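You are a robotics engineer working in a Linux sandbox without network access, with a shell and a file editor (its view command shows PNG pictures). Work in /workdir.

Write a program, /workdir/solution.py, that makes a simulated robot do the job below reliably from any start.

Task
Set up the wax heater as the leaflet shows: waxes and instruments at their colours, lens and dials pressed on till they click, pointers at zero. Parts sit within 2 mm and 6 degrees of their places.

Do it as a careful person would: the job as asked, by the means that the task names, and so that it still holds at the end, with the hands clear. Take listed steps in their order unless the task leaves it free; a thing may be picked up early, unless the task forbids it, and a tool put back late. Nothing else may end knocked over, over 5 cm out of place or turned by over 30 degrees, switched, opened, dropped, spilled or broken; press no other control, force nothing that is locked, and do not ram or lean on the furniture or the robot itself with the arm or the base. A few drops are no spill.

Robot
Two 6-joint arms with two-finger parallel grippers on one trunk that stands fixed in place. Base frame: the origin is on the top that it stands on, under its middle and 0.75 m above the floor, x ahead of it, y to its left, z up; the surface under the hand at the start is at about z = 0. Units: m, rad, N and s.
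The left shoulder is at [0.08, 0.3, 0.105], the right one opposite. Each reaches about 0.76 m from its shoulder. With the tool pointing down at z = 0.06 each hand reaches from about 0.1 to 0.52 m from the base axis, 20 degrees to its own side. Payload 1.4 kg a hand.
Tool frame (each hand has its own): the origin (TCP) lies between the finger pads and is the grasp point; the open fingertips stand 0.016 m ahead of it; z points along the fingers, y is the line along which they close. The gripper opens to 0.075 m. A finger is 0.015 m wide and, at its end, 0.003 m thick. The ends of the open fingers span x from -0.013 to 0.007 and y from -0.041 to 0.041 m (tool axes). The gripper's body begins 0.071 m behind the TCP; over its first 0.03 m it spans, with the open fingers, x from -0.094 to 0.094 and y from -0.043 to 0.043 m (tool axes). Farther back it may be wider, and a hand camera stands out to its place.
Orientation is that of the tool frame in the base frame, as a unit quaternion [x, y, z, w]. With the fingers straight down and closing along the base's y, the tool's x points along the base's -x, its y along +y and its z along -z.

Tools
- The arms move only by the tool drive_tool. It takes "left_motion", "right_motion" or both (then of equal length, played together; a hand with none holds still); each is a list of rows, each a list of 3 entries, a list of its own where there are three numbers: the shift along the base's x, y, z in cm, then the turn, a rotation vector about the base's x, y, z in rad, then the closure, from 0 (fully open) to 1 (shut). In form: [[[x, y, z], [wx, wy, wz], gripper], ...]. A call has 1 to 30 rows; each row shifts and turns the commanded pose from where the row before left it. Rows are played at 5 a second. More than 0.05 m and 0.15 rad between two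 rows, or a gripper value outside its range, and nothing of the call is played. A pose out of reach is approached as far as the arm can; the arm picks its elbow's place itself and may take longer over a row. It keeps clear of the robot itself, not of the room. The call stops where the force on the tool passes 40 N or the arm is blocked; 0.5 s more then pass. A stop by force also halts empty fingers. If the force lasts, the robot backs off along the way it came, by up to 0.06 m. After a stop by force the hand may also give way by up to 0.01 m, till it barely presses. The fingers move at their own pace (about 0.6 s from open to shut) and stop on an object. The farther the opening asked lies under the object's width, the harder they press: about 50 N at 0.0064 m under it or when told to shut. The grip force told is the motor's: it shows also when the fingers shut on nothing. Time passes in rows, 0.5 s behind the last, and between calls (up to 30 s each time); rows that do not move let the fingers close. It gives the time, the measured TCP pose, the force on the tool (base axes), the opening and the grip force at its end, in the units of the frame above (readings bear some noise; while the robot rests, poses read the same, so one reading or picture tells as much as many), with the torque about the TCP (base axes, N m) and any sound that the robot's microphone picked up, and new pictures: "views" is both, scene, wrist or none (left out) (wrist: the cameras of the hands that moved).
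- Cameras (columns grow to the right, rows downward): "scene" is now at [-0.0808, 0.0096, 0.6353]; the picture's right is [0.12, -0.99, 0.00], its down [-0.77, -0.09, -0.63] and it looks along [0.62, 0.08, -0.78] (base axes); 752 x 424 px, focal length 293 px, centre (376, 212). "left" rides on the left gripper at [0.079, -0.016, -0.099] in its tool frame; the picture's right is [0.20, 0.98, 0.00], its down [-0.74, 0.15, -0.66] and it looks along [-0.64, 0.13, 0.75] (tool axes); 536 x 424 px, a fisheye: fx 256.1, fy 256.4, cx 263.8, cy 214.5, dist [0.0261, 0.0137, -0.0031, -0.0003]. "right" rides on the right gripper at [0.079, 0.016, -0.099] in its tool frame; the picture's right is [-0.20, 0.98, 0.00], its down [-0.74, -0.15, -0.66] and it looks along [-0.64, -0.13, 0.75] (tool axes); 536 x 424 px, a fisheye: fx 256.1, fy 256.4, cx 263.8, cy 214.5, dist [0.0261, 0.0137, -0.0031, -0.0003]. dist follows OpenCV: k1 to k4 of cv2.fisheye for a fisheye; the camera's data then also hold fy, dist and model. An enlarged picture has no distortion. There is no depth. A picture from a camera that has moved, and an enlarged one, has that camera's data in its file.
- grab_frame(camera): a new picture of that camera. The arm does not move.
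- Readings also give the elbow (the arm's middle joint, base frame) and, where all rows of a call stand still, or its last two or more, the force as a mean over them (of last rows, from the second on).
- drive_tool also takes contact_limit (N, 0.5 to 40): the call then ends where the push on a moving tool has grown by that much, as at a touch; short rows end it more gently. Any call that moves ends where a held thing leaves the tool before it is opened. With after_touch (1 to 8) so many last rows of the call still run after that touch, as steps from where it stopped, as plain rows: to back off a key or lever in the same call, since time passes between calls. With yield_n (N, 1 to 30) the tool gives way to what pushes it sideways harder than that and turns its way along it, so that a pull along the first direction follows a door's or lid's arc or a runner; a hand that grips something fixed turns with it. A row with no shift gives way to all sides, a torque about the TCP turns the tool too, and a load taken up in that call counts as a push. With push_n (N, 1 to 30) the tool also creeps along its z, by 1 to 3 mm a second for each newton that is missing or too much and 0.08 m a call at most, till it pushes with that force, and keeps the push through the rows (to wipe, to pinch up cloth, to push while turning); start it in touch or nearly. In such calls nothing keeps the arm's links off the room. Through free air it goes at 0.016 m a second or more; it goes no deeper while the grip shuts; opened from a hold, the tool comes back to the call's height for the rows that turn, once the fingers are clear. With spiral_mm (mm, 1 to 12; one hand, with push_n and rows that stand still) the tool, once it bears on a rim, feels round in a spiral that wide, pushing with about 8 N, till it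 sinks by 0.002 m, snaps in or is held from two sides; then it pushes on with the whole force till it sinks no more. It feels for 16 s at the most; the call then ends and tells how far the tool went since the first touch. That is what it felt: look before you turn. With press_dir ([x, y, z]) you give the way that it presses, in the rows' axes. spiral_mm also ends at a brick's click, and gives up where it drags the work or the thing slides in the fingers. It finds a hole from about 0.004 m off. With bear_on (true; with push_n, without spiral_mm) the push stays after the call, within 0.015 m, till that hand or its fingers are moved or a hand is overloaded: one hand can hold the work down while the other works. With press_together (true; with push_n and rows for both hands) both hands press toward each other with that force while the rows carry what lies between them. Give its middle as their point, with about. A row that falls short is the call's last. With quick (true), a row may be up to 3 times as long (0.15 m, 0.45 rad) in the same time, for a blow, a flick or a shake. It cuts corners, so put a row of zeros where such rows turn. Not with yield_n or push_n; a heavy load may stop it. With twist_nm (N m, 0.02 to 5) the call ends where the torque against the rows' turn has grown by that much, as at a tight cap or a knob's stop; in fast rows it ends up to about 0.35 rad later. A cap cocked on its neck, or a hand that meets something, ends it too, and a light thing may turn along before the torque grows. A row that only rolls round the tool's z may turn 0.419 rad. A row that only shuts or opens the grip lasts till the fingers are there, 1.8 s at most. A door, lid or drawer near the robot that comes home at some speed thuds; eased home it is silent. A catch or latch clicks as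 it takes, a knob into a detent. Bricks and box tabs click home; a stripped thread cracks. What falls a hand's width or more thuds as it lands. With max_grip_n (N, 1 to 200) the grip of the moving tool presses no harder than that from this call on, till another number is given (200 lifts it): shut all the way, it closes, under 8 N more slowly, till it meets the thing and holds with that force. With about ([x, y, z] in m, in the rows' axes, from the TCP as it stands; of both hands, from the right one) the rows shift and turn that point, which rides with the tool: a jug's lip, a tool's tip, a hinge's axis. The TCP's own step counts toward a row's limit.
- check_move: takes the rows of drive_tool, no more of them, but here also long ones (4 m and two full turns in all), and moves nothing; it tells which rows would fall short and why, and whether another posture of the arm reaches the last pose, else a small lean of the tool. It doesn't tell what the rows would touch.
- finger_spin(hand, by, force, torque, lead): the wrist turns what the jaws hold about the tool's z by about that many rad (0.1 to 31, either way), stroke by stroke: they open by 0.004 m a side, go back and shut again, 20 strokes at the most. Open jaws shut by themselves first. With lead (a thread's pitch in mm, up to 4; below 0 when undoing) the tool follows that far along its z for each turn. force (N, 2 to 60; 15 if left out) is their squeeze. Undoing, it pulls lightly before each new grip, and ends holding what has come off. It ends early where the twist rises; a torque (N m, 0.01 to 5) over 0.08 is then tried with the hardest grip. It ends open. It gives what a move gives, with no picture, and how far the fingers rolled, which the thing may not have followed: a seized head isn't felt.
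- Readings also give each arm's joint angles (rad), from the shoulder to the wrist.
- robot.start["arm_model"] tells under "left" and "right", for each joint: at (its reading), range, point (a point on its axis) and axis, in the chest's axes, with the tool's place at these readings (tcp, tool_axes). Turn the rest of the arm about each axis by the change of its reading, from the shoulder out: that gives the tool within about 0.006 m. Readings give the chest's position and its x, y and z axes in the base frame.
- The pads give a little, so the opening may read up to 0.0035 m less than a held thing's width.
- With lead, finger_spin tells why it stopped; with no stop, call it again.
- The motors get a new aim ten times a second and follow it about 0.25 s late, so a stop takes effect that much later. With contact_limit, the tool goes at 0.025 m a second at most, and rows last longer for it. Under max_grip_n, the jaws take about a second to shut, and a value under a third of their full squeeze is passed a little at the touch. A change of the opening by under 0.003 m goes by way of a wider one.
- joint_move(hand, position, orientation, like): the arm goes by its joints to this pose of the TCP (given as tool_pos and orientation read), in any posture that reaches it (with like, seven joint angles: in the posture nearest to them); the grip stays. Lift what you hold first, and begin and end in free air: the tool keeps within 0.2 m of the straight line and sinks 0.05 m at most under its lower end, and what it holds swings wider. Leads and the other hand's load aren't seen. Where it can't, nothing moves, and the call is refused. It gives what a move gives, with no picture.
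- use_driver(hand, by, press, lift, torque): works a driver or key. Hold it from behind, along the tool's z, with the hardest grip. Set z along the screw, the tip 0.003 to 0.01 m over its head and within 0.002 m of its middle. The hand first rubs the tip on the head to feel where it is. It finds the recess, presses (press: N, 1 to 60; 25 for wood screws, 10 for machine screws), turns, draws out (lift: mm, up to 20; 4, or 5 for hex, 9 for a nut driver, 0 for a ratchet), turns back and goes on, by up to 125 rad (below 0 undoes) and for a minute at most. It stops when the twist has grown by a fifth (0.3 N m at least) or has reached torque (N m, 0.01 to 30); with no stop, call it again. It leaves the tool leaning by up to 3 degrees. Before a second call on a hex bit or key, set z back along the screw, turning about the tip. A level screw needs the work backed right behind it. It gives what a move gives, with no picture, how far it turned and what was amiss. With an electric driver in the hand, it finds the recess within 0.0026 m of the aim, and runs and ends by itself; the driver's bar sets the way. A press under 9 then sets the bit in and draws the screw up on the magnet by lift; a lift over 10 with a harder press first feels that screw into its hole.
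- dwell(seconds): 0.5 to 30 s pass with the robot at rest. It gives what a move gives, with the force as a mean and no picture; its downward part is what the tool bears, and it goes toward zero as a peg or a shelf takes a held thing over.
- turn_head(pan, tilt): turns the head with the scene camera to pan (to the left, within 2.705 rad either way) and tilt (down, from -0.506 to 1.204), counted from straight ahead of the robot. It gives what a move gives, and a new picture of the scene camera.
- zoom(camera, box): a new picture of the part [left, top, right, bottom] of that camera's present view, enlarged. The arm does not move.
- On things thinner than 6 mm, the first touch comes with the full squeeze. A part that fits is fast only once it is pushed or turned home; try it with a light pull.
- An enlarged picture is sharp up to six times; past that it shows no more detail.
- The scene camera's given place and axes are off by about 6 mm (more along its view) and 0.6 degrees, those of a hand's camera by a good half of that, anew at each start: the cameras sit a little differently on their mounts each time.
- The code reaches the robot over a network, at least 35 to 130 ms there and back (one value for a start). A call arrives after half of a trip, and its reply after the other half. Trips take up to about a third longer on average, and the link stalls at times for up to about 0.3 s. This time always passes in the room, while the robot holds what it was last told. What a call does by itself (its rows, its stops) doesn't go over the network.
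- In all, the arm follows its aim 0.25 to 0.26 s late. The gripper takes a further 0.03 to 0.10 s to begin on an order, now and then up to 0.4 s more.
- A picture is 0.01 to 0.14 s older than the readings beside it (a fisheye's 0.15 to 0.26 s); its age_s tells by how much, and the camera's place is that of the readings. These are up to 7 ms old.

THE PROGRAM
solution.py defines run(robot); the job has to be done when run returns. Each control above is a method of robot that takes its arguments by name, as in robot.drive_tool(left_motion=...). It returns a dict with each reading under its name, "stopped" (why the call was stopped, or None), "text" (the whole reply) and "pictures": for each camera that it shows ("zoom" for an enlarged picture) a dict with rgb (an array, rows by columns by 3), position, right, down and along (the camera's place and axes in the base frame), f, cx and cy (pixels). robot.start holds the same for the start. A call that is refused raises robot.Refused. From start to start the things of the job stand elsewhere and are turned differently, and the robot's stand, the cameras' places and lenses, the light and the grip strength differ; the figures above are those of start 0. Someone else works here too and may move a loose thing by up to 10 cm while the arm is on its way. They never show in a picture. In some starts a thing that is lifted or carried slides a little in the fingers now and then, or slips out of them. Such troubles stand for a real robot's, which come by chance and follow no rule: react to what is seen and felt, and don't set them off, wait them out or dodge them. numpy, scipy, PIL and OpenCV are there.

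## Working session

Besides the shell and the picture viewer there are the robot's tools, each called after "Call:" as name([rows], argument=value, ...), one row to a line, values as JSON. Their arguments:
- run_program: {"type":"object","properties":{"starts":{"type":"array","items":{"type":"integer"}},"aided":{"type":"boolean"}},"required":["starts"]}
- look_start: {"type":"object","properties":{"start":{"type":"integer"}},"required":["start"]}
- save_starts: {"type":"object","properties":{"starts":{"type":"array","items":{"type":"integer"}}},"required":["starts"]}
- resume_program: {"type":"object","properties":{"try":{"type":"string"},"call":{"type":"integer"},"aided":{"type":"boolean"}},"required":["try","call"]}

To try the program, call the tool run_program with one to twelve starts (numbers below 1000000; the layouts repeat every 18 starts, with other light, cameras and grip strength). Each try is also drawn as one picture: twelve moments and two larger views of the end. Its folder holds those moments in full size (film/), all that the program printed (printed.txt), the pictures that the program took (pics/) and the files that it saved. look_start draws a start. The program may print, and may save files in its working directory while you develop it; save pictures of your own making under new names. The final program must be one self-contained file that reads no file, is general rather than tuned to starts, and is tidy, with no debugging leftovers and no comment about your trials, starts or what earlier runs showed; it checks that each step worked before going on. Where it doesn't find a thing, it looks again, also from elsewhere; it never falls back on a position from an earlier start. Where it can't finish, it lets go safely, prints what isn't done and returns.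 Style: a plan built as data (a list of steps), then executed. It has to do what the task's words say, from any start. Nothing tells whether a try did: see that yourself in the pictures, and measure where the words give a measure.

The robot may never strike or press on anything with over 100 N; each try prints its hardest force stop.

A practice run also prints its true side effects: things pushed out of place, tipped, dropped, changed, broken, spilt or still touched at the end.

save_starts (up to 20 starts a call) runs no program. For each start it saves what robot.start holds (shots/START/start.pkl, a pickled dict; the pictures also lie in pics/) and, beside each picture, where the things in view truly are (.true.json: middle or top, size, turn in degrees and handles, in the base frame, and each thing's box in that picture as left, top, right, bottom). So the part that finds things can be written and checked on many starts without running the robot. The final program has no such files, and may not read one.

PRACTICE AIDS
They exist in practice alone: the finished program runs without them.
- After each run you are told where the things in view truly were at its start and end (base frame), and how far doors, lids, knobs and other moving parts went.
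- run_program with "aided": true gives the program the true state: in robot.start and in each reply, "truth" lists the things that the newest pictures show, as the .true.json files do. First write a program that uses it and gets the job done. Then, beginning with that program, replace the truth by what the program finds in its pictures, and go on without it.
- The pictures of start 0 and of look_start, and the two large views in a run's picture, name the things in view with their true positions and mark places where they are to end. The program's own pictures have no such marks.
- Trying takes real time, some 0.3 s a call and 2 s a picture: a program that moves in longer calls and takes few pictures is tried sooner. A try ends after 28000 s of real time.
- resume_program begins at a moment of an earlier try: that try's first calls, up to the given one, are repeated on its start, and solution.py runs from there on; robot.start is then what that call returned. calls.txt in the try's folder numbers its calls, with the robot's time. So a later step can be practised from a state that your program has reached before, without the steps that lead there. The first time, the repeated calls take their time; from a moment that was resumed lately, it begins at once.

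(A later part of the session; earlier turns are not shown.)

```bash
cd /workdir; ls runs | tail -12; tail -60 runs/024_start99/out.txt | cut -c1-220
```

```text
023_start1
023_start14
023_start8
024_start101
024_start102
024_start103
024_start105
024_start106
024_start93
024_start96
024_start98
024_start99
[419]   hold 0.733 [ 0.4 -0.3 -0.4 12.5  3.4  0.8] 13.6
[420]   heater 0.943 0.588 [-0.1 -0.5 -0.2  0.3  1.5 -0.8]
[421]   settle [-0.2  0.2  0.2]
[422]   heater 0.948 0.606 [-0.2  0.8 -0.4 -1.4  1.4  2.8]
[423]   settle [-0.1  0.3  0.3]
[423]   down [ 0.1 -0.3  8.7 -0.3 -1.8 -2.5] [0.1, -0.5, -0.4] 
[424]   down [ 0.1 -0.4  0.5 -0.3 -4.6 -2.4] [0.8, -0.6, -0.5] 
[428]   heater 0.938 0.665 [-0.1 -0.3 -0.2 -1.   1.1 -0.4]
[429]   seated lid on the green wax 0.736 1 0.426 [-0.3  0.9 -0. ]
[429] STEP lens on the lamp 733
[525]   locate lens 0.889 [-0.3  1.2  2.3] 1 True
[551]  move right 8.32 last [ 120.1 -378.2    0. ] 16 [29, 29]
[555]   locate lens 0.973 [-1.1 -0.   1. ] 0.999 True
[745]   locate lens 0.9 [ 0.2 -0.4  1.9] 1 True
[838] TROUBLE no way to reach the lens
[838] STEP lens on the lamp 789
[847] survey [ 357.9 -130.5    0. ] inst:0.98(457,-444,1.0) inst:0.98(459,-374,1.0) inst:0.97(456,-513,1.0) dial:0.93(331,-341,1.0) dial:0.93(271,-497,1.0) stan:0.74(427,-586,1.0) lens:0.65(120,-378,1.0)
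[847] STEP lens on the lamp 809
[943]   locate lens 0.9 [-1.2 -0.7  2.2] 1 True
[1036] TROUBLE no way to reach the lens
[1036] STEP lens on the lamp 842
[1045] survey [ 357.9 -130.5    0. ] inst:0.98(459,-374,1.0) inst:0.97(457,-444,1.0) inst:0.97(456,-513,1.0) dial:0.93(331,-341,1.0) dial:0.93(271,-497,1.0) stan:0.74(427,-586,1.0) lens:0.65(120,-378,1.0)
[1045] STEP lens on the lamp 861
[1101] Traceback (most recent call last):
  File "solution.py", line 2456, in run
    try: go(robot)
         ~~^^^^^^^
  File "solution.py", line 2416, in run
    job.work(plan)
    ~~~~~~~~^^^^^^
  File "solution.py", line 2389, in work
    self.carry(plan, step)
    ~~~~~~~~~~^^^^^^^^^^^^
  File "solution.py", line 2373, in carry
    self.pick(step)
    ~~~~~~~~~^^^^^^
  File "solution.py", line 2154, in pick
    move, room, kind = self.approach(step), self.room, step.kind
                       ~~~~~~~~~~~~~^^^^^^
  File "solution.py", line 2127, in approach
    move = self.choose(step, parts)
  File "solution.py", line 2111, in choose
    move = plan_move(self.arms, self.room, part, seat, step.drop, licence, self.allows)
  File "solution.py", line 1559, in plan_move
    if allows(arms[index[0]], part.pose @ grasp):
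       ~~~~~~^^^^^^^^^^^^^^^^^^^^^^^^^^^^^^^^^^^
  File "solution.py", line 1712, in allows
    return joint_margin(goals).min() > -0.03 and arm.reaches([vias(arm, arm.motors())[-1], vias(arm, goals[0])[-1], *goals])
                                                 ~~~~~~~~~~~^^^^^^^^^^^^^^^^^^^^^^^^^^^^^^^^^^^^^^^^^^^^^^^^^^^^^^^^^^^^^^^^
  File "solution.py", line 1229, in reaches
    return 'fall short' not in self.link.call('check_move', **{self.hand + '_motion': rows})['text']
                               ~~~~~~~~~~~~~~^^^^^^^^^^^^^^^^^^^^^^^^^^^^^^^^^^^^^^^^^^^^^^^
  File "solution.py", line 1309, in call
    reply = getattr(self.robot, name)(**arguments)
  File "solution.py", line 2436, in call
    if s.n > CAP: raise SystemError('call cap')
                  ^^^^^^^^^^^^^^^^^^^^^^^^^^^^^
SystemError: call cap

[1101] cpu 137 MB 399
```

```bash
cd /workdir; wc -l src/*.py; cat src/job.py
```

```text
   203 src/arm.py
    91 src/cam.py
    41 src/dev.py
    31 src/e1.py
    57 src/e2.py
    79 src/e3.py
    45 src/e4.py
    23 src/e5.py
    20 src/e6.py
    27 src/e7.py
    56 src/e8.py
    14 src/e9.py
    34 src/eh.py
    27 src/faults.py
   158 src/fit.py
    51 src/heater.py
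   354 src/job.py
   151 src/kin.py
   126 src/motion.py
    92 src/parts.py
   294 src/plan.py
   148 src/shapes.py
   305 src/sight.py
   100 src/space.py
   335 src/survey.py
    64 src/turned.py
  2926 total


# ---------------------------------------------------------------- the job
class Step:
    """One part to its seat, in the heater's axes. entry: how far above the seat it first meets anything;
    drop: how far above the seat it is let go; click: whether it is pressed home."""

    def __init__(self, name, kind, seat, entry, drop=0.0, click=False):
        self.name, self.kind, self.seat, self.entry, self.drop, self.click = name, kind, Pose(seat), entry, drop, click


def make_plan():
    floor = DECK - WELL_DEPTH
    wells = list(zip(WAXES, WELL_X, PLUGS))
    return ([Step(f'pot in the {c} well', POT, (x, WELL_Y, floor), WELL_DEPTH) for c, x, _ in wells]
            + [Step(f'{c} wax in its pot', plug, (x, WELL_Y, floor + 0.004), 0.034, drop=0.018) for c, x, plug in wells]
            + [Step(f'lid on the {c} wax', LID, (x, WELL_Y, floor + 0.032), 0.006) for c, x, _ in wells]
            + [Step('lens on the lamp', LENS, STUB, 0.006, click=True)]
            + [Step(f'{side} dial at zero', DIAL, shaft, 0.009, click=True) for side, shaft in zip(('left', 'right'), SHAFTS)]
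            + [Step('stand in its frame', STAND, (0, FRAME_Y, DECK), 0.005)]
            + [Step(f'{k.colour} instrument in its ring', k, (x, FRAME_Y, DECK + 0.006), 0.024) for k, x in zip(INSTRUMENTS, RING_X)])


NUDGES = np.array([(0, 0, 0), (1.3, 0, 0), (-1.3, 0, 0), (0, 1.3, 0), (0, -1.3, 0), (2.6, 0, 0), (-2.6, 0, 0)]) / 1000
MOST_CARRIES, MOST_STROKES = 14, 10


class Job(Watcher):
    """Carries out a plan. is_stale: whether something is no longer where it was last seen; attempt: the move being begun;
    is_centred: for each wax that was seen to, whether it lies in the middle of its pot."""

    def __init__(self, robot):
        super().__init__(robot)
        self.is_stale, self.attempt, self.is_centred = False, None, {}

    def choose(self, step, parts):
        """The easiest move that brings one of these parts toward the step's seat, or None."""
        seat = self.room.heater @ step.seat
        parts = sorted(parts, key=lambda p: np.linalg.norm(p.middle - seat.p) + (p.score < SURE))
        best = None
        for licence, good_enough in enumerate((5, 8, 20)):
            for part in parts:
                if best is None or best.cost > good_enough:
                    move = plan_move(self.arms, self.room, part, seat, step.drop, licence, self.allows)
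                    best = move if move and (best is None or move.cost < best.cost) else best
        if best is None:
            return None
        say(' move', best.arm.hand, best.cost, 'last' if best.is_last else 'relay', best.part.pose.p * 1000, best.span * 1000, [int(np.degrees(np.arccos(min(1, -T.up[2])))) for T in (best.tool, best.goal @ best.hold.inv)])
        return best

    def confirm(self, part, arm=None):
        if not self.is_there(part, arm):
            self.lose(part.middle)
            raise Trouble(f'no {part.kind.name} where it was seen')

    def approach(self, step):
        """Takes a hand over a part for the step, till its camera shows the part where the move expects it; gives the move."""
        room, kind = self.room, step.kind
        parts = [p for p in room.loose if p.kind is kind]
        move = self.choose(step, parts)
        for _ in range(6):
            if move is None:
                for part in parts:
                    self.confirm(part)
                move = self.choose(step, parts)
            if move is None:
                self.lose(parts[0].middle)
                raise Trouble(f'no way to reach the {kind.name}')
            arm, part, before, self.attempt = move.arm, move.part, move.part.pose, move
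            self.hover(arm, move.tool, move.rise)
            if abs(arm.reading('grip_width') - min(move.span + 0.03, OPENING)) > 0.005:
                self.open_to(arm, move.span + 0.03)
            is_above = self.locate(arm, part)
            if not is_above:
                self.confirm(part, arm)
            shift = np.linalg.norm(part.middle - before @ kind.middle) + 0.04 * np.linalg.norm(part.pose.minus(before)[3:])
            is_free = np.isfinite(efforts(arm, stack([move.tool]), move.span, room.solids(part), give=0.0015)[0])
            if shift > 0.015 or not (is_free and self.allows(arm, move.tool, 0)):
                move = self.choose(step, [part]) or self.choose(step, parts)
            elif shift < 0.006:
                if not is_above:
                    self.hover(arm, move.tool, move.rise)
                return move
        raise Trouble(f'the {kind.name} does not stay in place')

    def pick(self, step):
        move, room, kind = self.approach(step), self.room, step.kind
        arm, part, tool = move.arm, move.part, move.tool
        ways = stack([raised(tool, h) for h in (0, 0.015, 0.03)])
        room_left = {gap: clearance(ways, hand_balls(arm.hand, move.span + 2 * gap), room.solids(part)).min() for gap in (0.015, 0.009, GAP)}
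        gap = next(g for g, left in room_left.items() if left > min(0.005, room_left[GAP] - 0.0003))
        if gap < 0.015:
            self.open_to(arm, move.span + 2 * gap)
        self.check(arm.follow(self.line(arm, raised(tool, move.rise - 0.015))))
        self.settle(arm, tool)
        move.hold = Pose((arm.tool().inv @ tool @ PADS.p - PADS.p) * [1, 0, 1]) @ move.hold
        self.open_to(arm, 0, FIRM_GRIP_FORCE if step.click else GRIP_FORCE)
        self.held, move.taken = move, move.hold
        say('  gripped', arm.reading('grip_width') * 1000, arm.reading('grip_force'))
        if not self.holds():
            self.held = None
            self.open_to(arm, max(move.span, arm.reading('grip_width')) + 2 * gap)
            raise Trouble(f'the {kind.name} is not in the hand')
        room.loose.remove(part)
        self.attempt = None
        self.check(self.withdraw(arm))

    def aim(self, poses, slack=0.0):
        """Makes that one of these poses the held part's goal which is easiest to reach; tells whether there is one."""
        move = self.held
        tools = stack(poses) @ move.hold.inv
        cost = efforts(move.arm, tools, move.width, self.room.solids(), slack, 0.0015)
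        cost += 3 * np.linalg.norm((tools.R - (move.goal @ move.hold.inv).R) / 2, axis=(1, 2))
        cost += 20 * np.linalg.norm(stack(poses).p - move.goal.p, axis=1)
        if np.isfinite(cost.min()):
            move.goal = poses[cost.argmin()]
        return np.isfinite(cost.min())

    def aim_at_seat(self, step, heater):
        seat, move = heater @ step.seat, self.held
        if step.kind in PLUGS and move.goal.up[2] < 0:
            seat = seat @ Pose(Z * step.kind.height, rot(X * np.pi))
        if step.kind in (DIAL, STAND):
            return self.aim([seat])
        now = heading_of(seat.R.T @ move.goal.R)
        return self.aim([seat @ Pose(Z * 0, rot(Z * (now + a))) for a in np.arange(48) * np.pi / 24], step.drop and step.entry - 0.01)

    def let_go(self):
        move, self.held = self.held, None
        move.arm.follow([move.arm.motors()], pace=0.01)
        self.open_to(move.arm, move.width + 0.008)
        self.withdraw(move.arm, rise_over(move.arm.tool(), move.part.kind, move.arm.tool() @ move.hold))

    def aim_at_table(self):
        """Makes a free place on the table the held part's goal, flat if it can be; gives from how high it has to be let go."""
        move, room = self.held, self.room
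        now, kind = move.arm.tool() @ move.hold, move.part.kind
        spots = free_spots(room, move.part, now.p * [1, 1, 0])
        for axes in (kind.settled(now.R), tool_axes(0, 0.2) @ move.hold.R):
            poses = [kind.resting(spot, rot(Z * a) @ axes, room.level(spot)) for spot in spots for a in np.arange(12) * np.pi / 6]
            for slack in (0.002, 0.008, 0.016):
                if poses and self.aim(poses, slack):
                    return slack
        raise Trouble('no room to set it down')

    def set_down(self):
        """Sets the held part down on the table: at its goal if that is one, else wherever there is room."""
        move, room = self.held, self.room
        arm, kind = move.arm, move.part.kind
        slack = 0.002 if not move.is_last and self.aim([move.goal], 0.002) else self.aim_at_table()
        self.hover(arm, move.goal @ move.hold.inv, 0.03 + slack)
        self.see_hold()
        self.check(arm.follow(self.line(arm, (move.goal @ move.hold.inv).moved(Z * (slack - 0.006))), pace=0.012))
        middle = arm.tool() @ move.hold @ kind.middle
        self.let_go()
        if kind in INSTRUMENTS and move.goal.up[2] > 0.5:
            return self.lose(middle)
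        room.loose.append(Part(kind, kind.resting(middle, kind.settled(move.goal.R), room.level(middle))))
        room.loose[-1].failures = move.part.failures + [move] * move.is_last

    def insert(self, step):
        """Lowers the held part from just above its entry; tells whether it went home."""
        move = self.held
        arm = move.arm

        def height():
            say('  down', (arm.tool() @ move.hold).minus(move.goal) * 1000, arm.reading('wrist_force'), self.link.heard)
            return (arm.tool() @ move.hold).minus(move.goal)[2]

        self.link.heard = ''
        self.shift(arm, -Z * (height() - step.entry + 0.009))
        if step.click:
            left = height()
            home = arm.solve(arm.tool().moved(-Z * min(left, 0.002)))
            for force in (6, 10, 15, 22) if left < step.entry - 0.0015 else (6,):
                if 'snap' not in self.link.heard:
                    self.check(arm.follow([arm.pushing(home, move.goal.p, -Z * force)], pace=0.008))
                    say('  pressed', force, height())
            return 'snap' in self.link.heard
        left = height()
        if step.entry > 0.01 and left < step.entry - 0.0025:
            self.shift(arm, -Z * (left - (step.drop or -0.003)))
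            left = height()
        if step.drop and left < step.drop + 0.002:
            self.settle(arm, (move.goal @ move.hold.inv).moved(Z * step.drop), 0.0006, SHAKE[4:])
        return left < (step.entry - 0.007 if step.drop else 0.003)

    def put(self, step):
        """Brings the held part to the step's seat; tells whether it was let go there."""
        move, room = self.held, self.room
        arm = move.arm

        def over(lift, nudge=Z * 0):
            tool = move.goal @ move.hold.inv
            return tool.moved(Z * (step.entry + lift) + flat(tool).R @ nudge)

        def is_aimed():
            heater, _ = self.see_heater(arm, move.goal.p * [1, 1, 0] + Z * DECK)
            keep('aim', arm.hand, list(STOCK).index(step.kind), heater, arm.tool() @ move.hold)
            return self.aim_at_seat(step, heater)

        if not self.aim_at_seat(step, room.heater):
            return False
        for nudge in NUDGES:
            for _ in range(3):
                self.hover(arm, over(0), 0.025)
                self.see_hold()
                if not is_aimed():
                    return False
                if np.linalg.norm(over(0).minus(arm.tool()) * [1, 1, 0, 0.05, 0.05, 0.05]) < 0.01:
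                    break
            self.settle(arm, over(0.006, nudge), 0.002)
            if not is_aimed():
                return False
            self.settle(arm, over(0.003, nudge), 0.0007)
            if self.insert(step):
                self.link.heard = ''
                self.let_go()
                if step.click and 'pop' in self.link.heard:
                    room.loose.append(Part(step.kind, move.goal.moved(Z * step.entry)))
                else:
                    room.done.append(step)
                    self.review([step], arm)
                return True
            self.check(arm.follow([arm.motors()] + self.line(arm, over(0.012)), pace=0.01))
        return False

    def drag(self, place, off, way):
        """Bears lightly with the shut fingertips on a wax that lies so far off its place, and draws them along a level way."""
        (tools, tipping), above = bearings(off), WAX_DEPTH + 0.004
        costs = np.array([efforts(arm, tools.moved(self.room.heater @ place), 0, self.room.solids(), above, 0.0015)
                          + tipping + 0.5 * np.linalg.norm(tools.R - arm.tool().R, axis=(1, 2)) for arm in self.arms])
        self.check(np.isinf(costs.min()) and 'out of reach')
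        arm, tool = self.arms[costs.min(1).argmin()], tools[costs.min(0).argmin()]
        self.hover(arm, tool.moved(self.room.heater @ place), above + 0.02)
        self.open_to(arm, 0)
        heater, _ = self.see_heater(arm, self.room.heater @ place * [1, 1, 0] + Z * DECK)
        self.settle(arm, tool.moved(heater @ place + Z * above))
        self.shift(arm, -Z * (above + 0.004), 0.005)
        goal = arm.tool().p + way
        for _ in range(8):
            left = (goal - arm.tool().p) * [1, 1, 0]
            if left @ unit(way) > 0.0005:
                self.shift(arm, left + unit(way) * 0.0005)
        self.check(arm.follow([arm.motors(), arm.solve(raised(arm.tool(), above))], pace=0.006))
        self.withdraw(arm, 0.04)

    def centre(self, step):
        """Draws a wax that has landed off the middle of its pot toward it; tells whether it is near enough.
        A stroke is longer than the way by what is lost in the give of the hand and the pot."""
        place, off, spare = step.seat @ (Z * step.kind.height), None, 0.0
        for strokes_left in range(MOST_STROKES, -1, -1):
            try:
                before, off = off, self.see_wax(place)
                if np.linalg.norm(off) < 0.0012 or not strokes_left:
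                    return np.linalg.norm(off) < 0.002
                spare = np.clip(spare + (0.0008 if before is None or off @ before > 0 else -0.0008), 0, 0.003)
                self.drag(place, off, -off - unit(off) * spare)
            except Trouble as trouble:
                self.recover(trouble)
        return False

    def lose(self, point):
        self.loss, self.is_stale = point, True

    def recover(self, trouble):
        """Brings the hand into free air. A part that has left it is lost; one that has turned in it is to be set down."""
        print('Setback:', trouble)
        say('TROUBLE', trouble)
        arm = self.busy
        if self.attempt:
            self.attempt.part.failures.append(self.attempt)
            self.attempt = None
        if arm is None:
            return
        if self.held and not self.holds():
            if arm.reading('grip_width') > 0.005:
                self.held.width, self.held.is_last = arm.reading('grip_width') + 0.001, False
                self.held.goal = arm.tool() @ self.held.hold
            else:
                self.held = None
                self.lose(arm.tool().p)
        if clearance(stack([arm.tool()]), hand_balls(arm.hand, 0.04), self.room.solids())[0] < 0.025:
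            self.withdraw(arm)

    def take_stock(self, plan, kind):
        """Looks for all that is not in its place, a part of this kind first of all: it may have fallen into a seat."""
        self.is_stale = False
        self.survey()
        if self.loss is not None and np.linalg.norm((self.loss - self.room.heater.p)[:2]) < 0.17:
            open_seats = [s for s in plan if s.kind is kind and not s.click and s not in self.room.done and self.room.missing()[kind] > 0]
            if open_seats or self.room.on_show():
                self.review(self.room.on_show() + open_seats)
        self.sweep([kind])

    def carry(self, plan, step):
        """Brings a part for the step to its seat, or a stage nearer."""
        if self.held and self.held.part.kind is not step.kind:
            return self.set_down()
        if step in self.room.done:
            self.is_centred[step] = self.centre(step)
            return None
        if not self.held and (self.is_stale or not any(p.kind is step.kind for p in self.room.loose)):
            return self.take_stock(plan, step.kind)
        if not self.held:
            self.pick(step)
        self.held.tries += 1
        if not (self.held.is_last and self.held.tries <= 2 and self.put(step)):
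            self.set_down()

    def work(self, plan):
        """Does the first step that is not done, again and again, till a last look finds all in place."""
        carries = {step: 0 for step in plan + [None]}
        while True:
            step = next((s for s in plan if s not in self.room.done or s.kind in PLUGS and s not in self.is_centred), None)
            carries[step] += 1
            if carries[step] > MOST_CARRIES:
                raise Trouble(f'gave up on the {step.name}' if step else 'no last look at the heater')
            say('STEP', step and step.name, self.link.last['clock'])
            try:
                if step:
                    self.carry(plan, step)
                    continue
                self.review(self.room.on_show())
                if len(self.room.done) == len(plan):
                    return
            except Trouble as trouble:
                self.recover(trouble)

    def finish(self):
        """Sets down what is held, at the worst straight below the hand, and draws the hands back."""
        for attempt in range(5):
            try:
                if self.held and attempt < 3:
                    self.set_down()
                elif self.held:
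                    arm = self.held.arm
                    arm.follow(self.line(arm, Pose(arm.tool().p * [1, 1, 0], arm.tool().R)), contact_limit=6)
                    self.let_go()
                return self.park()
            except Trouble as trouble:
                self.recover(trouble)


def run(robot):
    job, plan = Job(robot), make_plan()
    try:
        job.start_up()
        job.work(plan)
    except (Trouble, robot.Refused) as trouble:
        print('Stopped:', trouble)
    job.finish()
    left = [step.name for step in plan if step not in job.room.done or not job.is_centred.get(step, True)]
    print('Not done: ' + ', '.join(left) if left else 'The wax heater is set up.')
```

```bash
cd /workdir; cat src/plan.py
```

```text
# ---------------------------------------------------------------- planning
RISE, GAP, RELAY_COST = 0.05, 0.005, 5.0
LEANS = np.radians(np.arange(-170, 181, 10))
ACROSS_HEIGHT = rot(X * np.pi / 2)
WIDE_SPAN, PADS = 0.062, Pose(Z * 0.009)
SKEWS = [PADS.moved(Z * 0, rot(Y * b) @ X * a) @ PADS.inv for a in (0.25, 0.5, 0.75) for b in np.arange(16) * np.pi / 8]
# Holds: the point (x, z) of the part between the pads, how far behind the fingertips it lies and the width held, in mm; a cost.
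# None: as deep as the table lets the fingertips go when the part lies on it.
HOLDS = {'pot': ((0, 34, 5, 36, 1.5), (0, 31.5, 5, 36, 0.5), (0, 31, 7, 36, 0.3), (0, 24, 8, 36, 0)),
         'plug': ((0, 23, 4.5, 27, 0.3), (0, 22, 4, 27, 0.3), (0, 21, 5, 27, 0.3), (0, 14, 7, 27, 0)),
         'lid': ((0, 16, 4.5, 14, 0), (0, 17.5, 4.5, 14, 0.5), (0, 19, 4.5, 14, 1.5), (0, 6.5, 4, 39, 4)),
         'lens': ((0, 6.5, 4, 16, 0), (0, 7.5, 4, 16, 1), (0, 8.5, 4, 16, 2.5), (0, 7.5, 2.5, 16, 3)),
         'dial': ((0, 8, 5, 25, 0), (0, 10, 5, 25, 0.6), (0, 12, 5, 25, 2)),
         'stand': ((0, 18, 8, 22, 0), (0, 23, 6, 22, 0.6), (18, 18, 8, 22, 0.6), (-18, 18, 8, 22, 0.6), (40, 16, 8, 22, 2), (-40, 16, 8, 22, 2),
                   (42, 23, 6, 22, 3), (-42, 23, 6, 22, 3), (18, 14, 7, 28, 0.6), (-18, 14, 7, 28, 0.6), (40, 14, 7, 30, 1), (-40, 14, 7, 30, 1)),
         'instrument': ((0, 44, 10, 9, 0.3), (0, 52, 10, 9, 0), (0, 62, 10, 9, 0.3), (0, 50, None, 9, 3), (0, 14, None, 9, 5), (0, 66, None, 9, 4))}


def tightness(gap):
    return np.where(gap > 0.0008, 6 * np.exp(-np.maximum(gap, 0) / 0.002), np.inf)


def way_out(tools):
    """The direction in which the hand leaves a grasp: upward, but square to the line on which it closes."""
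    way = Z - tools.R[..., 1] * tools.R[..., 2, 1:2]
    return way / np.linalg.norm(way, axis=-1, keepdims=True)


def raised(tools, height):
    return Pose(tools.p + way_out(tools) * height, tools.R)


class Grips:
    """The ways to hold a kind of part: tool poses in the part's axes, by hold, lean and spin.
    An instrument is held so that the hand's camera does not see it end on."""

    def __init__(self, kind):
        spins = np.arange(24) * np.pi / 12 if kind.is_round else (0, np.pi)
        axes = np.array([[tool_axes(spin, lean) for spin in spins] for lean in LEANS])
        tools, costs = [], []
        for x, z, bite, width, cost in HOLDS[kind.name]:
            R = ACROSS_HEIGHT @ axes if kind is STAND and width > 22 else axes
            if bite is None:
                steep = np.abs(np.sin(LEANS))[:, None, None]
                bite, cost = (3.1 - 6 * np.sqrt(1 - steep ** 2)) / np.maximum(steep, 0.6), np.where(steep[..., 0] > 0.6, cost, np.inf)
            tools.append(Pose(np.array([x, 0, z]) / 1000 - R[..., 2] * (TIP - bite / 1000), R))
            balls = hand_balls('left', width / 1000 + 0.02)
            points = tools[-1] @ balls[:, :3]
            costs.append(cost + tightness(np.min([(s.distance(points) - balls[:, 3]).min(-1) for s in kind.pieces], 0)))
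        self.tools, self.cost = stack(tools), np.array(costs)
        if kind in INSTRUMENTS:
            self.cost += np.interp(np.degrees(LEANS), (-20, 0, 10, 20), (7, 1.5, 0.5, 0))[:, None]
        if kind in PLUGS:
            flipped = Pose(Z * kind.height, rot(X * np.pi)) @ self.tools
            self.tools = Pose(np.concatenate([self.tools.p, flipped.p], 2), np.concatenate([self.tools.R, flipped.R], 2))
            self.cost = np.tile(self.cost, 2)
        self.width = np.array([hold[3] / 1000 for hold in HOLDS[kind.name]])


GRIPS = functools.lru_cache(None)(Grips)


def rise_over(tool, kind, pose):
    """How far the hand must rise from a grasp to be clear of a part at pose."""
    return max(RISE, (pose @ kind.hull)[:, 2].max() - (tool @ (Z * TIP))[2] + 0.028)


def efforts(arm, tools, width, solids, slack=0.0, give=0.0):
    """How awkward it is to come down on each of these tool poses and leave again.
    The last slack metres are not gone; give is by how much a way may be tighter than usual."""
    cost = np.full(len(tools.p), np.inf)
    down, roll = -tools.up[:, 2], tools.R[:, 2, 1]
    rows = np.flatnonzero((down > 0.45 - 40 * give) & (np.abs(roll) < 0.6))
    margin = np.minimum(*(joint_margin(arm.solve(raised(tools[rows], h))) for h in (slack, slack + RISE)))
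    rows, margin = (a[margin > 0.05 - 20 * give] for a in (rows, margin))
    cost[rows] = (np.arccos(np.minimum(down[rows], 1)) / 0.55) ** 2 + (roll[rows] / 0.5) ** 2 + 6 * np.exp(-margin / 0.08)
    balls = hand_balls(arm.hand, width + 2 * GAP)
    for height, spare in ((0, 0), (0.02, 0.001), (RISE, 0.006))[:3 if solids else 1]:
        cost[rows] += tightness(clearance(raised(tools[rows], slack + height), balls, solids, 0.02) - spare + give)
        rows = rows[np.isfinite(cost[rows])]
    return cost


def effort_table(arms, kind, pose, solids, slack=0.0, give=0.0):
    """The efforts of all grips of a part at pose, by arm, hold, lean and spin."""
    grips = GRIPS(kind)
    table = np.full((len(arms), *grips.cost.shape), np.inf)
    for width in set(grips.width):
        chosen = (grips.width == width)[:, None, None] & np.isfinite(grips.cost) & (grips.tools.up @ pose.R[2] < -0.4)
        for i, arm in enumerate(arms):
            table[i][chosen] = efforts(arm, pose @ grips.tools[chosen], width, solids, slack, give)
    return table


def skewed_table(arms, part, solids, skew):
    """The same for wide open fingers that come down askew, and turn the part as they shut."""
    grips = GRIPS(part.kind)
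    straight = part.pose @ grips.tools
    tools, table = straight @ skew, np.full((len(arms), *grips.cost.shape), np.inf)
    chosen = np.isfinite(grips.cost) & (np.abs(tools.R - straight.R)[..., 2, 1] < 0.3) & (tools.up[..., 2] < -0.4)
    for i, arm in enumerate(arms):
        table[i][chosen] = efforts(arm, tools[chosen], WIDE_SPAN, solids + part.solids(), give=0.001)
    return table + 2 + 8 * np.arccos(skew.R[1, 1])


def bearings(off):
    """Poses of the shut fingers on a wax that lies so far off the middle of its pot, counted from there, with their costs:
    the farther behind its own middle they bear, the less it tips when they draw it."""
    balls = hand_balls('left', 0)
    R = np.array([tool_axes(spin, lean) @ rot(Z * roll) for spin in np.arange(12) * np.pi / 6
                  for lean in np.radians([0, 10, 20, 30, 40]) for roll in np.arange(8) * np.pi / 4])
    undersides = Pose(Z * 0, R) @ balls[:, :3] - Z * balls[:, 3:]
    heights = undersides[..., 2] - undersides[..., 2].min(1, keepdims=True)
    touch = np.average(undersides, 1, np.repeat(heights[..., None] < 0.0004, 3, 2))
    levers = np.array([-0.003, 0, 0.002, 0.004])
    places = off + unit(off) * levers[:, None, None] - touch
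    reach = np.linalg.norm((places[:, :, None] + undersides)[..., :2], axis=-1) + balls[:, 3]
    lever, row = np.nonzero((reach * (heights < WAX_DEPTH)).max(2) < 0.0138)
    return Pose(places[lever, row], R[row]), -500 * levers[lever]


def free_spots(room, part, near):
    """Level places with room around them, for setting a part down."""
    points = np.array([(x, y, 0.0) for x in np.arange(0.14, 0.47, 0.02) for y in np.arange(-0.56, 0.57, 0.02)])
    radius = part.kind.radius
    things = [s for s in room.solids(part) if s not in room.mats]
    free = np.min([s.distance(points + Z * 0.01) for s in things], 0) - radius
    even = np.min([np.abs(np.abs(m.pose.inv @ points)[:, :2].max(1) - m.half[0]) for m in room.mats], 0) > radius + 0.008
    merit = np.where(even & (free > 0.02), np.minimum(free, 0.07) - 0.15 * np.linalg.norm(points - near, axis=1), -np.inf)
    spots = []
    while np.isfinite(merit.max()) and len(spots) < 14:
        spots.append(points[merit.argmax()])
        merit[np.linalg.norm(points - spots[-1], axis=1) < 0.075] = -np.inf
    return spots


def rests(room, part, near):
    """Poses in which a part could be set down on its way."""
    kind, turns = part.kind, [rot(Z * a) for a in np.arange(12) * np.pi / 6]
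    attitudes = [] if kind in INSTRUMENTS else turns if kind in (DIAL, STAND) else turns[:1]
    if part.pose.up[2] < 0.7 or kind in INSTRUMENTS:
        tipped = [rot(Y * np.radians(a)) for a in kind.rests if a % 180 and not 150 < a < 180] + [ACROSS_HEIGHT, ACROSS_HEIGHT.T] * (kind is STAND)
        attitudes = attitudes + [R @ T for R in turns for T in tipped]
    return [kind.resting(spot, R, room.level(spot)) for spot in free_spots(room, part, near) for R in attitudes]


class Move:
    """One carry of a part by one arm. grasp: the tool's pose on the part before the fingers shut, and span what they straddle;
    hold: the part's pose in the tool, and width what they hold; taken: the hold since it was gripped or last slid;
    goal: the part's pose where it is put; is_last: whether that is its seat; tries: how often it was taken there."""

    def __init__(self, cost, arm, part, grasp, span, hold, width, goal, is_last):
        self.cost, self.arm, self.part, self.grasp, self.span = cost, arm, part, grasp, span
        self.hold, self.taken, self.width, self.goal, self.is_last = hold, hold, width, goal, is_last
        self.tries = 0

    @property
    def tool(self):
        return self.part.pose @ self.grasp

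    @property
    def rise(self):
        return rise_over(self.tool, self.part.kind, self.part.pose)


def plan_move(arms, room, part, seat, slack, licence, allows):
    """The first move of the easiest way to bring part to seat, or None. With a licence of 1 the way may lead over rests on
    the table; with 2 it may also be tight and begin askew. allows(arm, tool) has the last word on the grasp."""
    kind, solids, grips, give = part.kind, room.solids(part), GRIPS(part.kind), 0.001 * (licence > 1)
    poses = [seat] + (rests(room, part, (part.pose.p + seat.p) * [0.3, 0.5, 0]) if licence else [])
    skews = [Pose(Z * 0)] + SKEWS * (licence > 1)
    starts = np.array([effort_table(arms, kind, part.pose, solids, 0, give)] + [skewed_table(arms, part, solids, s) for s in skews[1:]])
    first = starts.min(0) + grips.cost
    for failed in part.failures:
        first[arms.index(failed.arm)] += 3 * ((grips.tools.R * failed.hold.R.T).sum((-1, -2)) > 2.8)
    tables = [effort_table(arms, kind, seat, solids, slack, give)] + [effort_table(arms, kind, pose, []) for pose in poses[1:]]
    tables[0] += 25 * np.exp(-((seat @ grips.tools).R @ arms[0].mount.p)[..., 2].clip(0) / 0.018)  # the camera has to look down on the seat
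    checked, refusals = {0}, 0

    def any_spin(n):
        return kind is not STAND and (kind is not DIAL or poses[n].up[2] < 0.7)

    def reduced(n):
        return tables[n].min(3, keepdims=True) if any_spin(n) else tables[n]

    def tips(n):
        """The steps of lean by which the part may be off that rest when it is let go, with their costs by lean."""
        is_upright = poses[n].up[2] > 0.9
        most = 0 if n == 0 or not (is_upright or kind.is_round) else 6 if is_upright and kind is LID else 3 if is_upright and kind is LENS else 2
        onto_dome = kind is LENS and not is_upright
        return [(k, np.where(onto_dome & (k * LEANS < 0), 5 * k ** 4, 0.4 * k * k)) for k in range(-most, most + 1)]

    def put_cost(n):
        return np.min([np.roll(reduced(n), -k, 2) + costs[:, None] for k, costs in tips(n)], 0)

    shape = first.shape if kind in (DIAL, STAND) else (*first.shape[:3], 1)
    picks, puts = (np.array([np.broadcast_to(f(n), shape) for n in range(len(poses))], np.float32) for f in (reduced, put_cost))
    while True:
        left = np.where(np.arange(len(poses)), np.inf, 0.0)
        for _ in range(4):
            onward = (puts + left[:, None, None, None, None]).min(0)
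            totals = (picks + (onward + grips.cost[..., :shape[3]])).reshape(len(poses), -1)
            left[1:] = totals[1:].min(1) + RELAY_COST
        index = np.unravel_index((first + onward).argmin(), first.shape)
        cost = (first + onward)[index]
        if not np.isfinite(cost):
            return None
        path, at = [], (*index[:3], index[3] % shape[3])
        while len(path) < 5 and path[-1:] != [0]:
            path.append(int((puts[(slice(None), *at)] + left).argmin()))
            at = np.unravel_index(totals[path[-1]].argmin(), shape)
        if checked.issuperset(path):
            skew = starts[(slice(None), *index)].argmin()
            grasp = grips.tools[index[1:]] @ skews[skew]
            if allows(arms[index[0]], part.pose @ grasp):
                break
            refusals += 1
            first[index] = np.inf
            first[index[0], :, max(index[2] - 1, 0):index[2] + 2, max(index[3] - 1, 0):index[3] + 2] += 0.25 * refusals
            first[index[0]] += np.inf if refusals > 30 else 0
        for n in set(path) - checked:
            tables[n] = effort_table(arms, kind, poses[n], solids)
            picks[n], puts[n] = reduced(n), put_cost(n)
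            checked.add(n)
    (a, h, lean, spin), n = index, path[0]
    there = np.broadcast_to(reduced(n), first.shape)[a, h, :, spin]
    lean_there = (lean + min(tips(n), key=lambda tip: there[(lean + tip[0]) % 36] + tip[1][lean])[0]) % 36
    spin_there = tables[n][a, h, lean_there].argmin() if any_spin(n) else spin
    hold = grips.tools[h, lean, spin].inv
    goal = poses[n] @ grips.tools[h, lean_there, spin_there] @ hold
    if n:
        goal = kind.resting(goal @ kind.middle, goal.R, room.level(poses[n] @ kind.middle))
    return Move(cost, arms[a], part, grasp, WIDE_SPAN if skew else grips.width[h], hold, grips.width[h], goal, n == 0)


def length(path):
    return (np.abs(np.diff(path, axis=0)) @ [1, 1, 0.7, 0.2, 0.2, 0.1]).sum()


def tools_along(arm, path):
    steps = [a + (b - a) * t for a, b in zip(path, path[1:]) for t in np.arange(0, 1, 1 / (1 + int(length([a, b]) / 0.04)))]
    return stack([arm.tool_at(q) for q in steps + [path[-1]]])


def vias(arm, q):
    """Postures by which to leave or reach motor angles q: first straight above it, then more and more in the open."""
    home = ik(arm.hand, Pose(foot(arm.hand) + [0.24, 0, 0.24], tool_axes(0, 0.5)))
    lifted = [q - [0, min(back, q[1] - LOW[1] - 0.1), 0, 0, 0, 0] for back in (0, 0.1, 0.22, 0.45)]
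    return lifted + [q + t * (home - q) * [0, 1, 1, 1, 1, 0] for t in (0.3, 0.6, 1)]


def route(arm, goal, balls, solids, least=0):
    """The shortest path of motor angles to goal that keeps clear of the solids, by vias no earlier than the least."""
    start, best = arm.motors(), (np.inf, None)
    for path in sorted(([start, a, b, goal] for a in vias(arm, start)[least:] for b in vias(arm, goal)[least:]), key=length):
        tools = tools_along(arm, path)
        gap = clearance(tools, balls, solids)
        wanted = np.min([gap[i] + 0.25 * np.linalg.norm(tools.p - tools.p[i], axis=1) for i in (0, -1)], 0)
        best = min(best, ((np.minimum(wanted, 0.027) - gap).max(), path), key=lambda b: b[0])
        if best[0] < 0.002:
            break
    return [b for a, b in zip(best[1], best[1][1:]) if np.abs(a - b).max() > 1e-9] or [goal]


GAZE = unit((-0.36, 0, 0.93))


def polar(hand, radius, azimuth, height, tilt, spin=0.0):
    return Pose(foot(hand) + [radius * np.cos(azimuth), radius * np.sin(azimuth), height], tool_axes(azimuth, tilt) @ rot(-Z * spin))


@functools.lru_cache(None)
def stations(hand):
    """Tool poses in free air from which to look at the table."""
    return stack([polar(hand, r, -SIDE[hand] * a, h, tilt, spin) for r in (0.16, 0.23, 0.3, 0.37, 0.44) for a in np.arange(-2, 1.9, 0.15)
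                  for h in (0.14, 0.21) for tilt in (-0.2, 0.1, 0.4) for spin in (0, -0.8, 0.8, -1.5, 1.5)])


def viewpoints(arm, point, room, most, slant=0.0):
    """The stations from which the arm's camera sees point best, at about that angle to the vertical, with their costs."""
    tools = stations(arm.hand)
    eyes = (tools @ arm.mount).p
    far = np.linalg.norm(point - eyes, axis=1)
    sight = (point - eyes) / far[:, None]
    cost = (1 - (sight * (tools.R @ GAZE)).sum(1)) / 0.03 + np.abs(np.cos(slant) + sight[:, 2]) / 0.1 + ((far - 0.22) / 0.1) ** 2
    for solid in BASES + room.leaflet + [heater_body(room.heater)]:
        cost[solid.hides(point + Z * 0.01, eyes)] += 10
    ranks, rows = np.argsort(cost), []
    for some in np.array_split(ranks[joint_margin(arm.solve(tools[ranks])) > 0.08], 12):
        if len(rows) < most:
            rows += list(some[clearance(tools[some], hand_balls(arm.hand, OPENING), room.solids() + COLUMNS, 0.04) > 0.03])
    return tools[rows[:most]], cost[rows[:most]]
```

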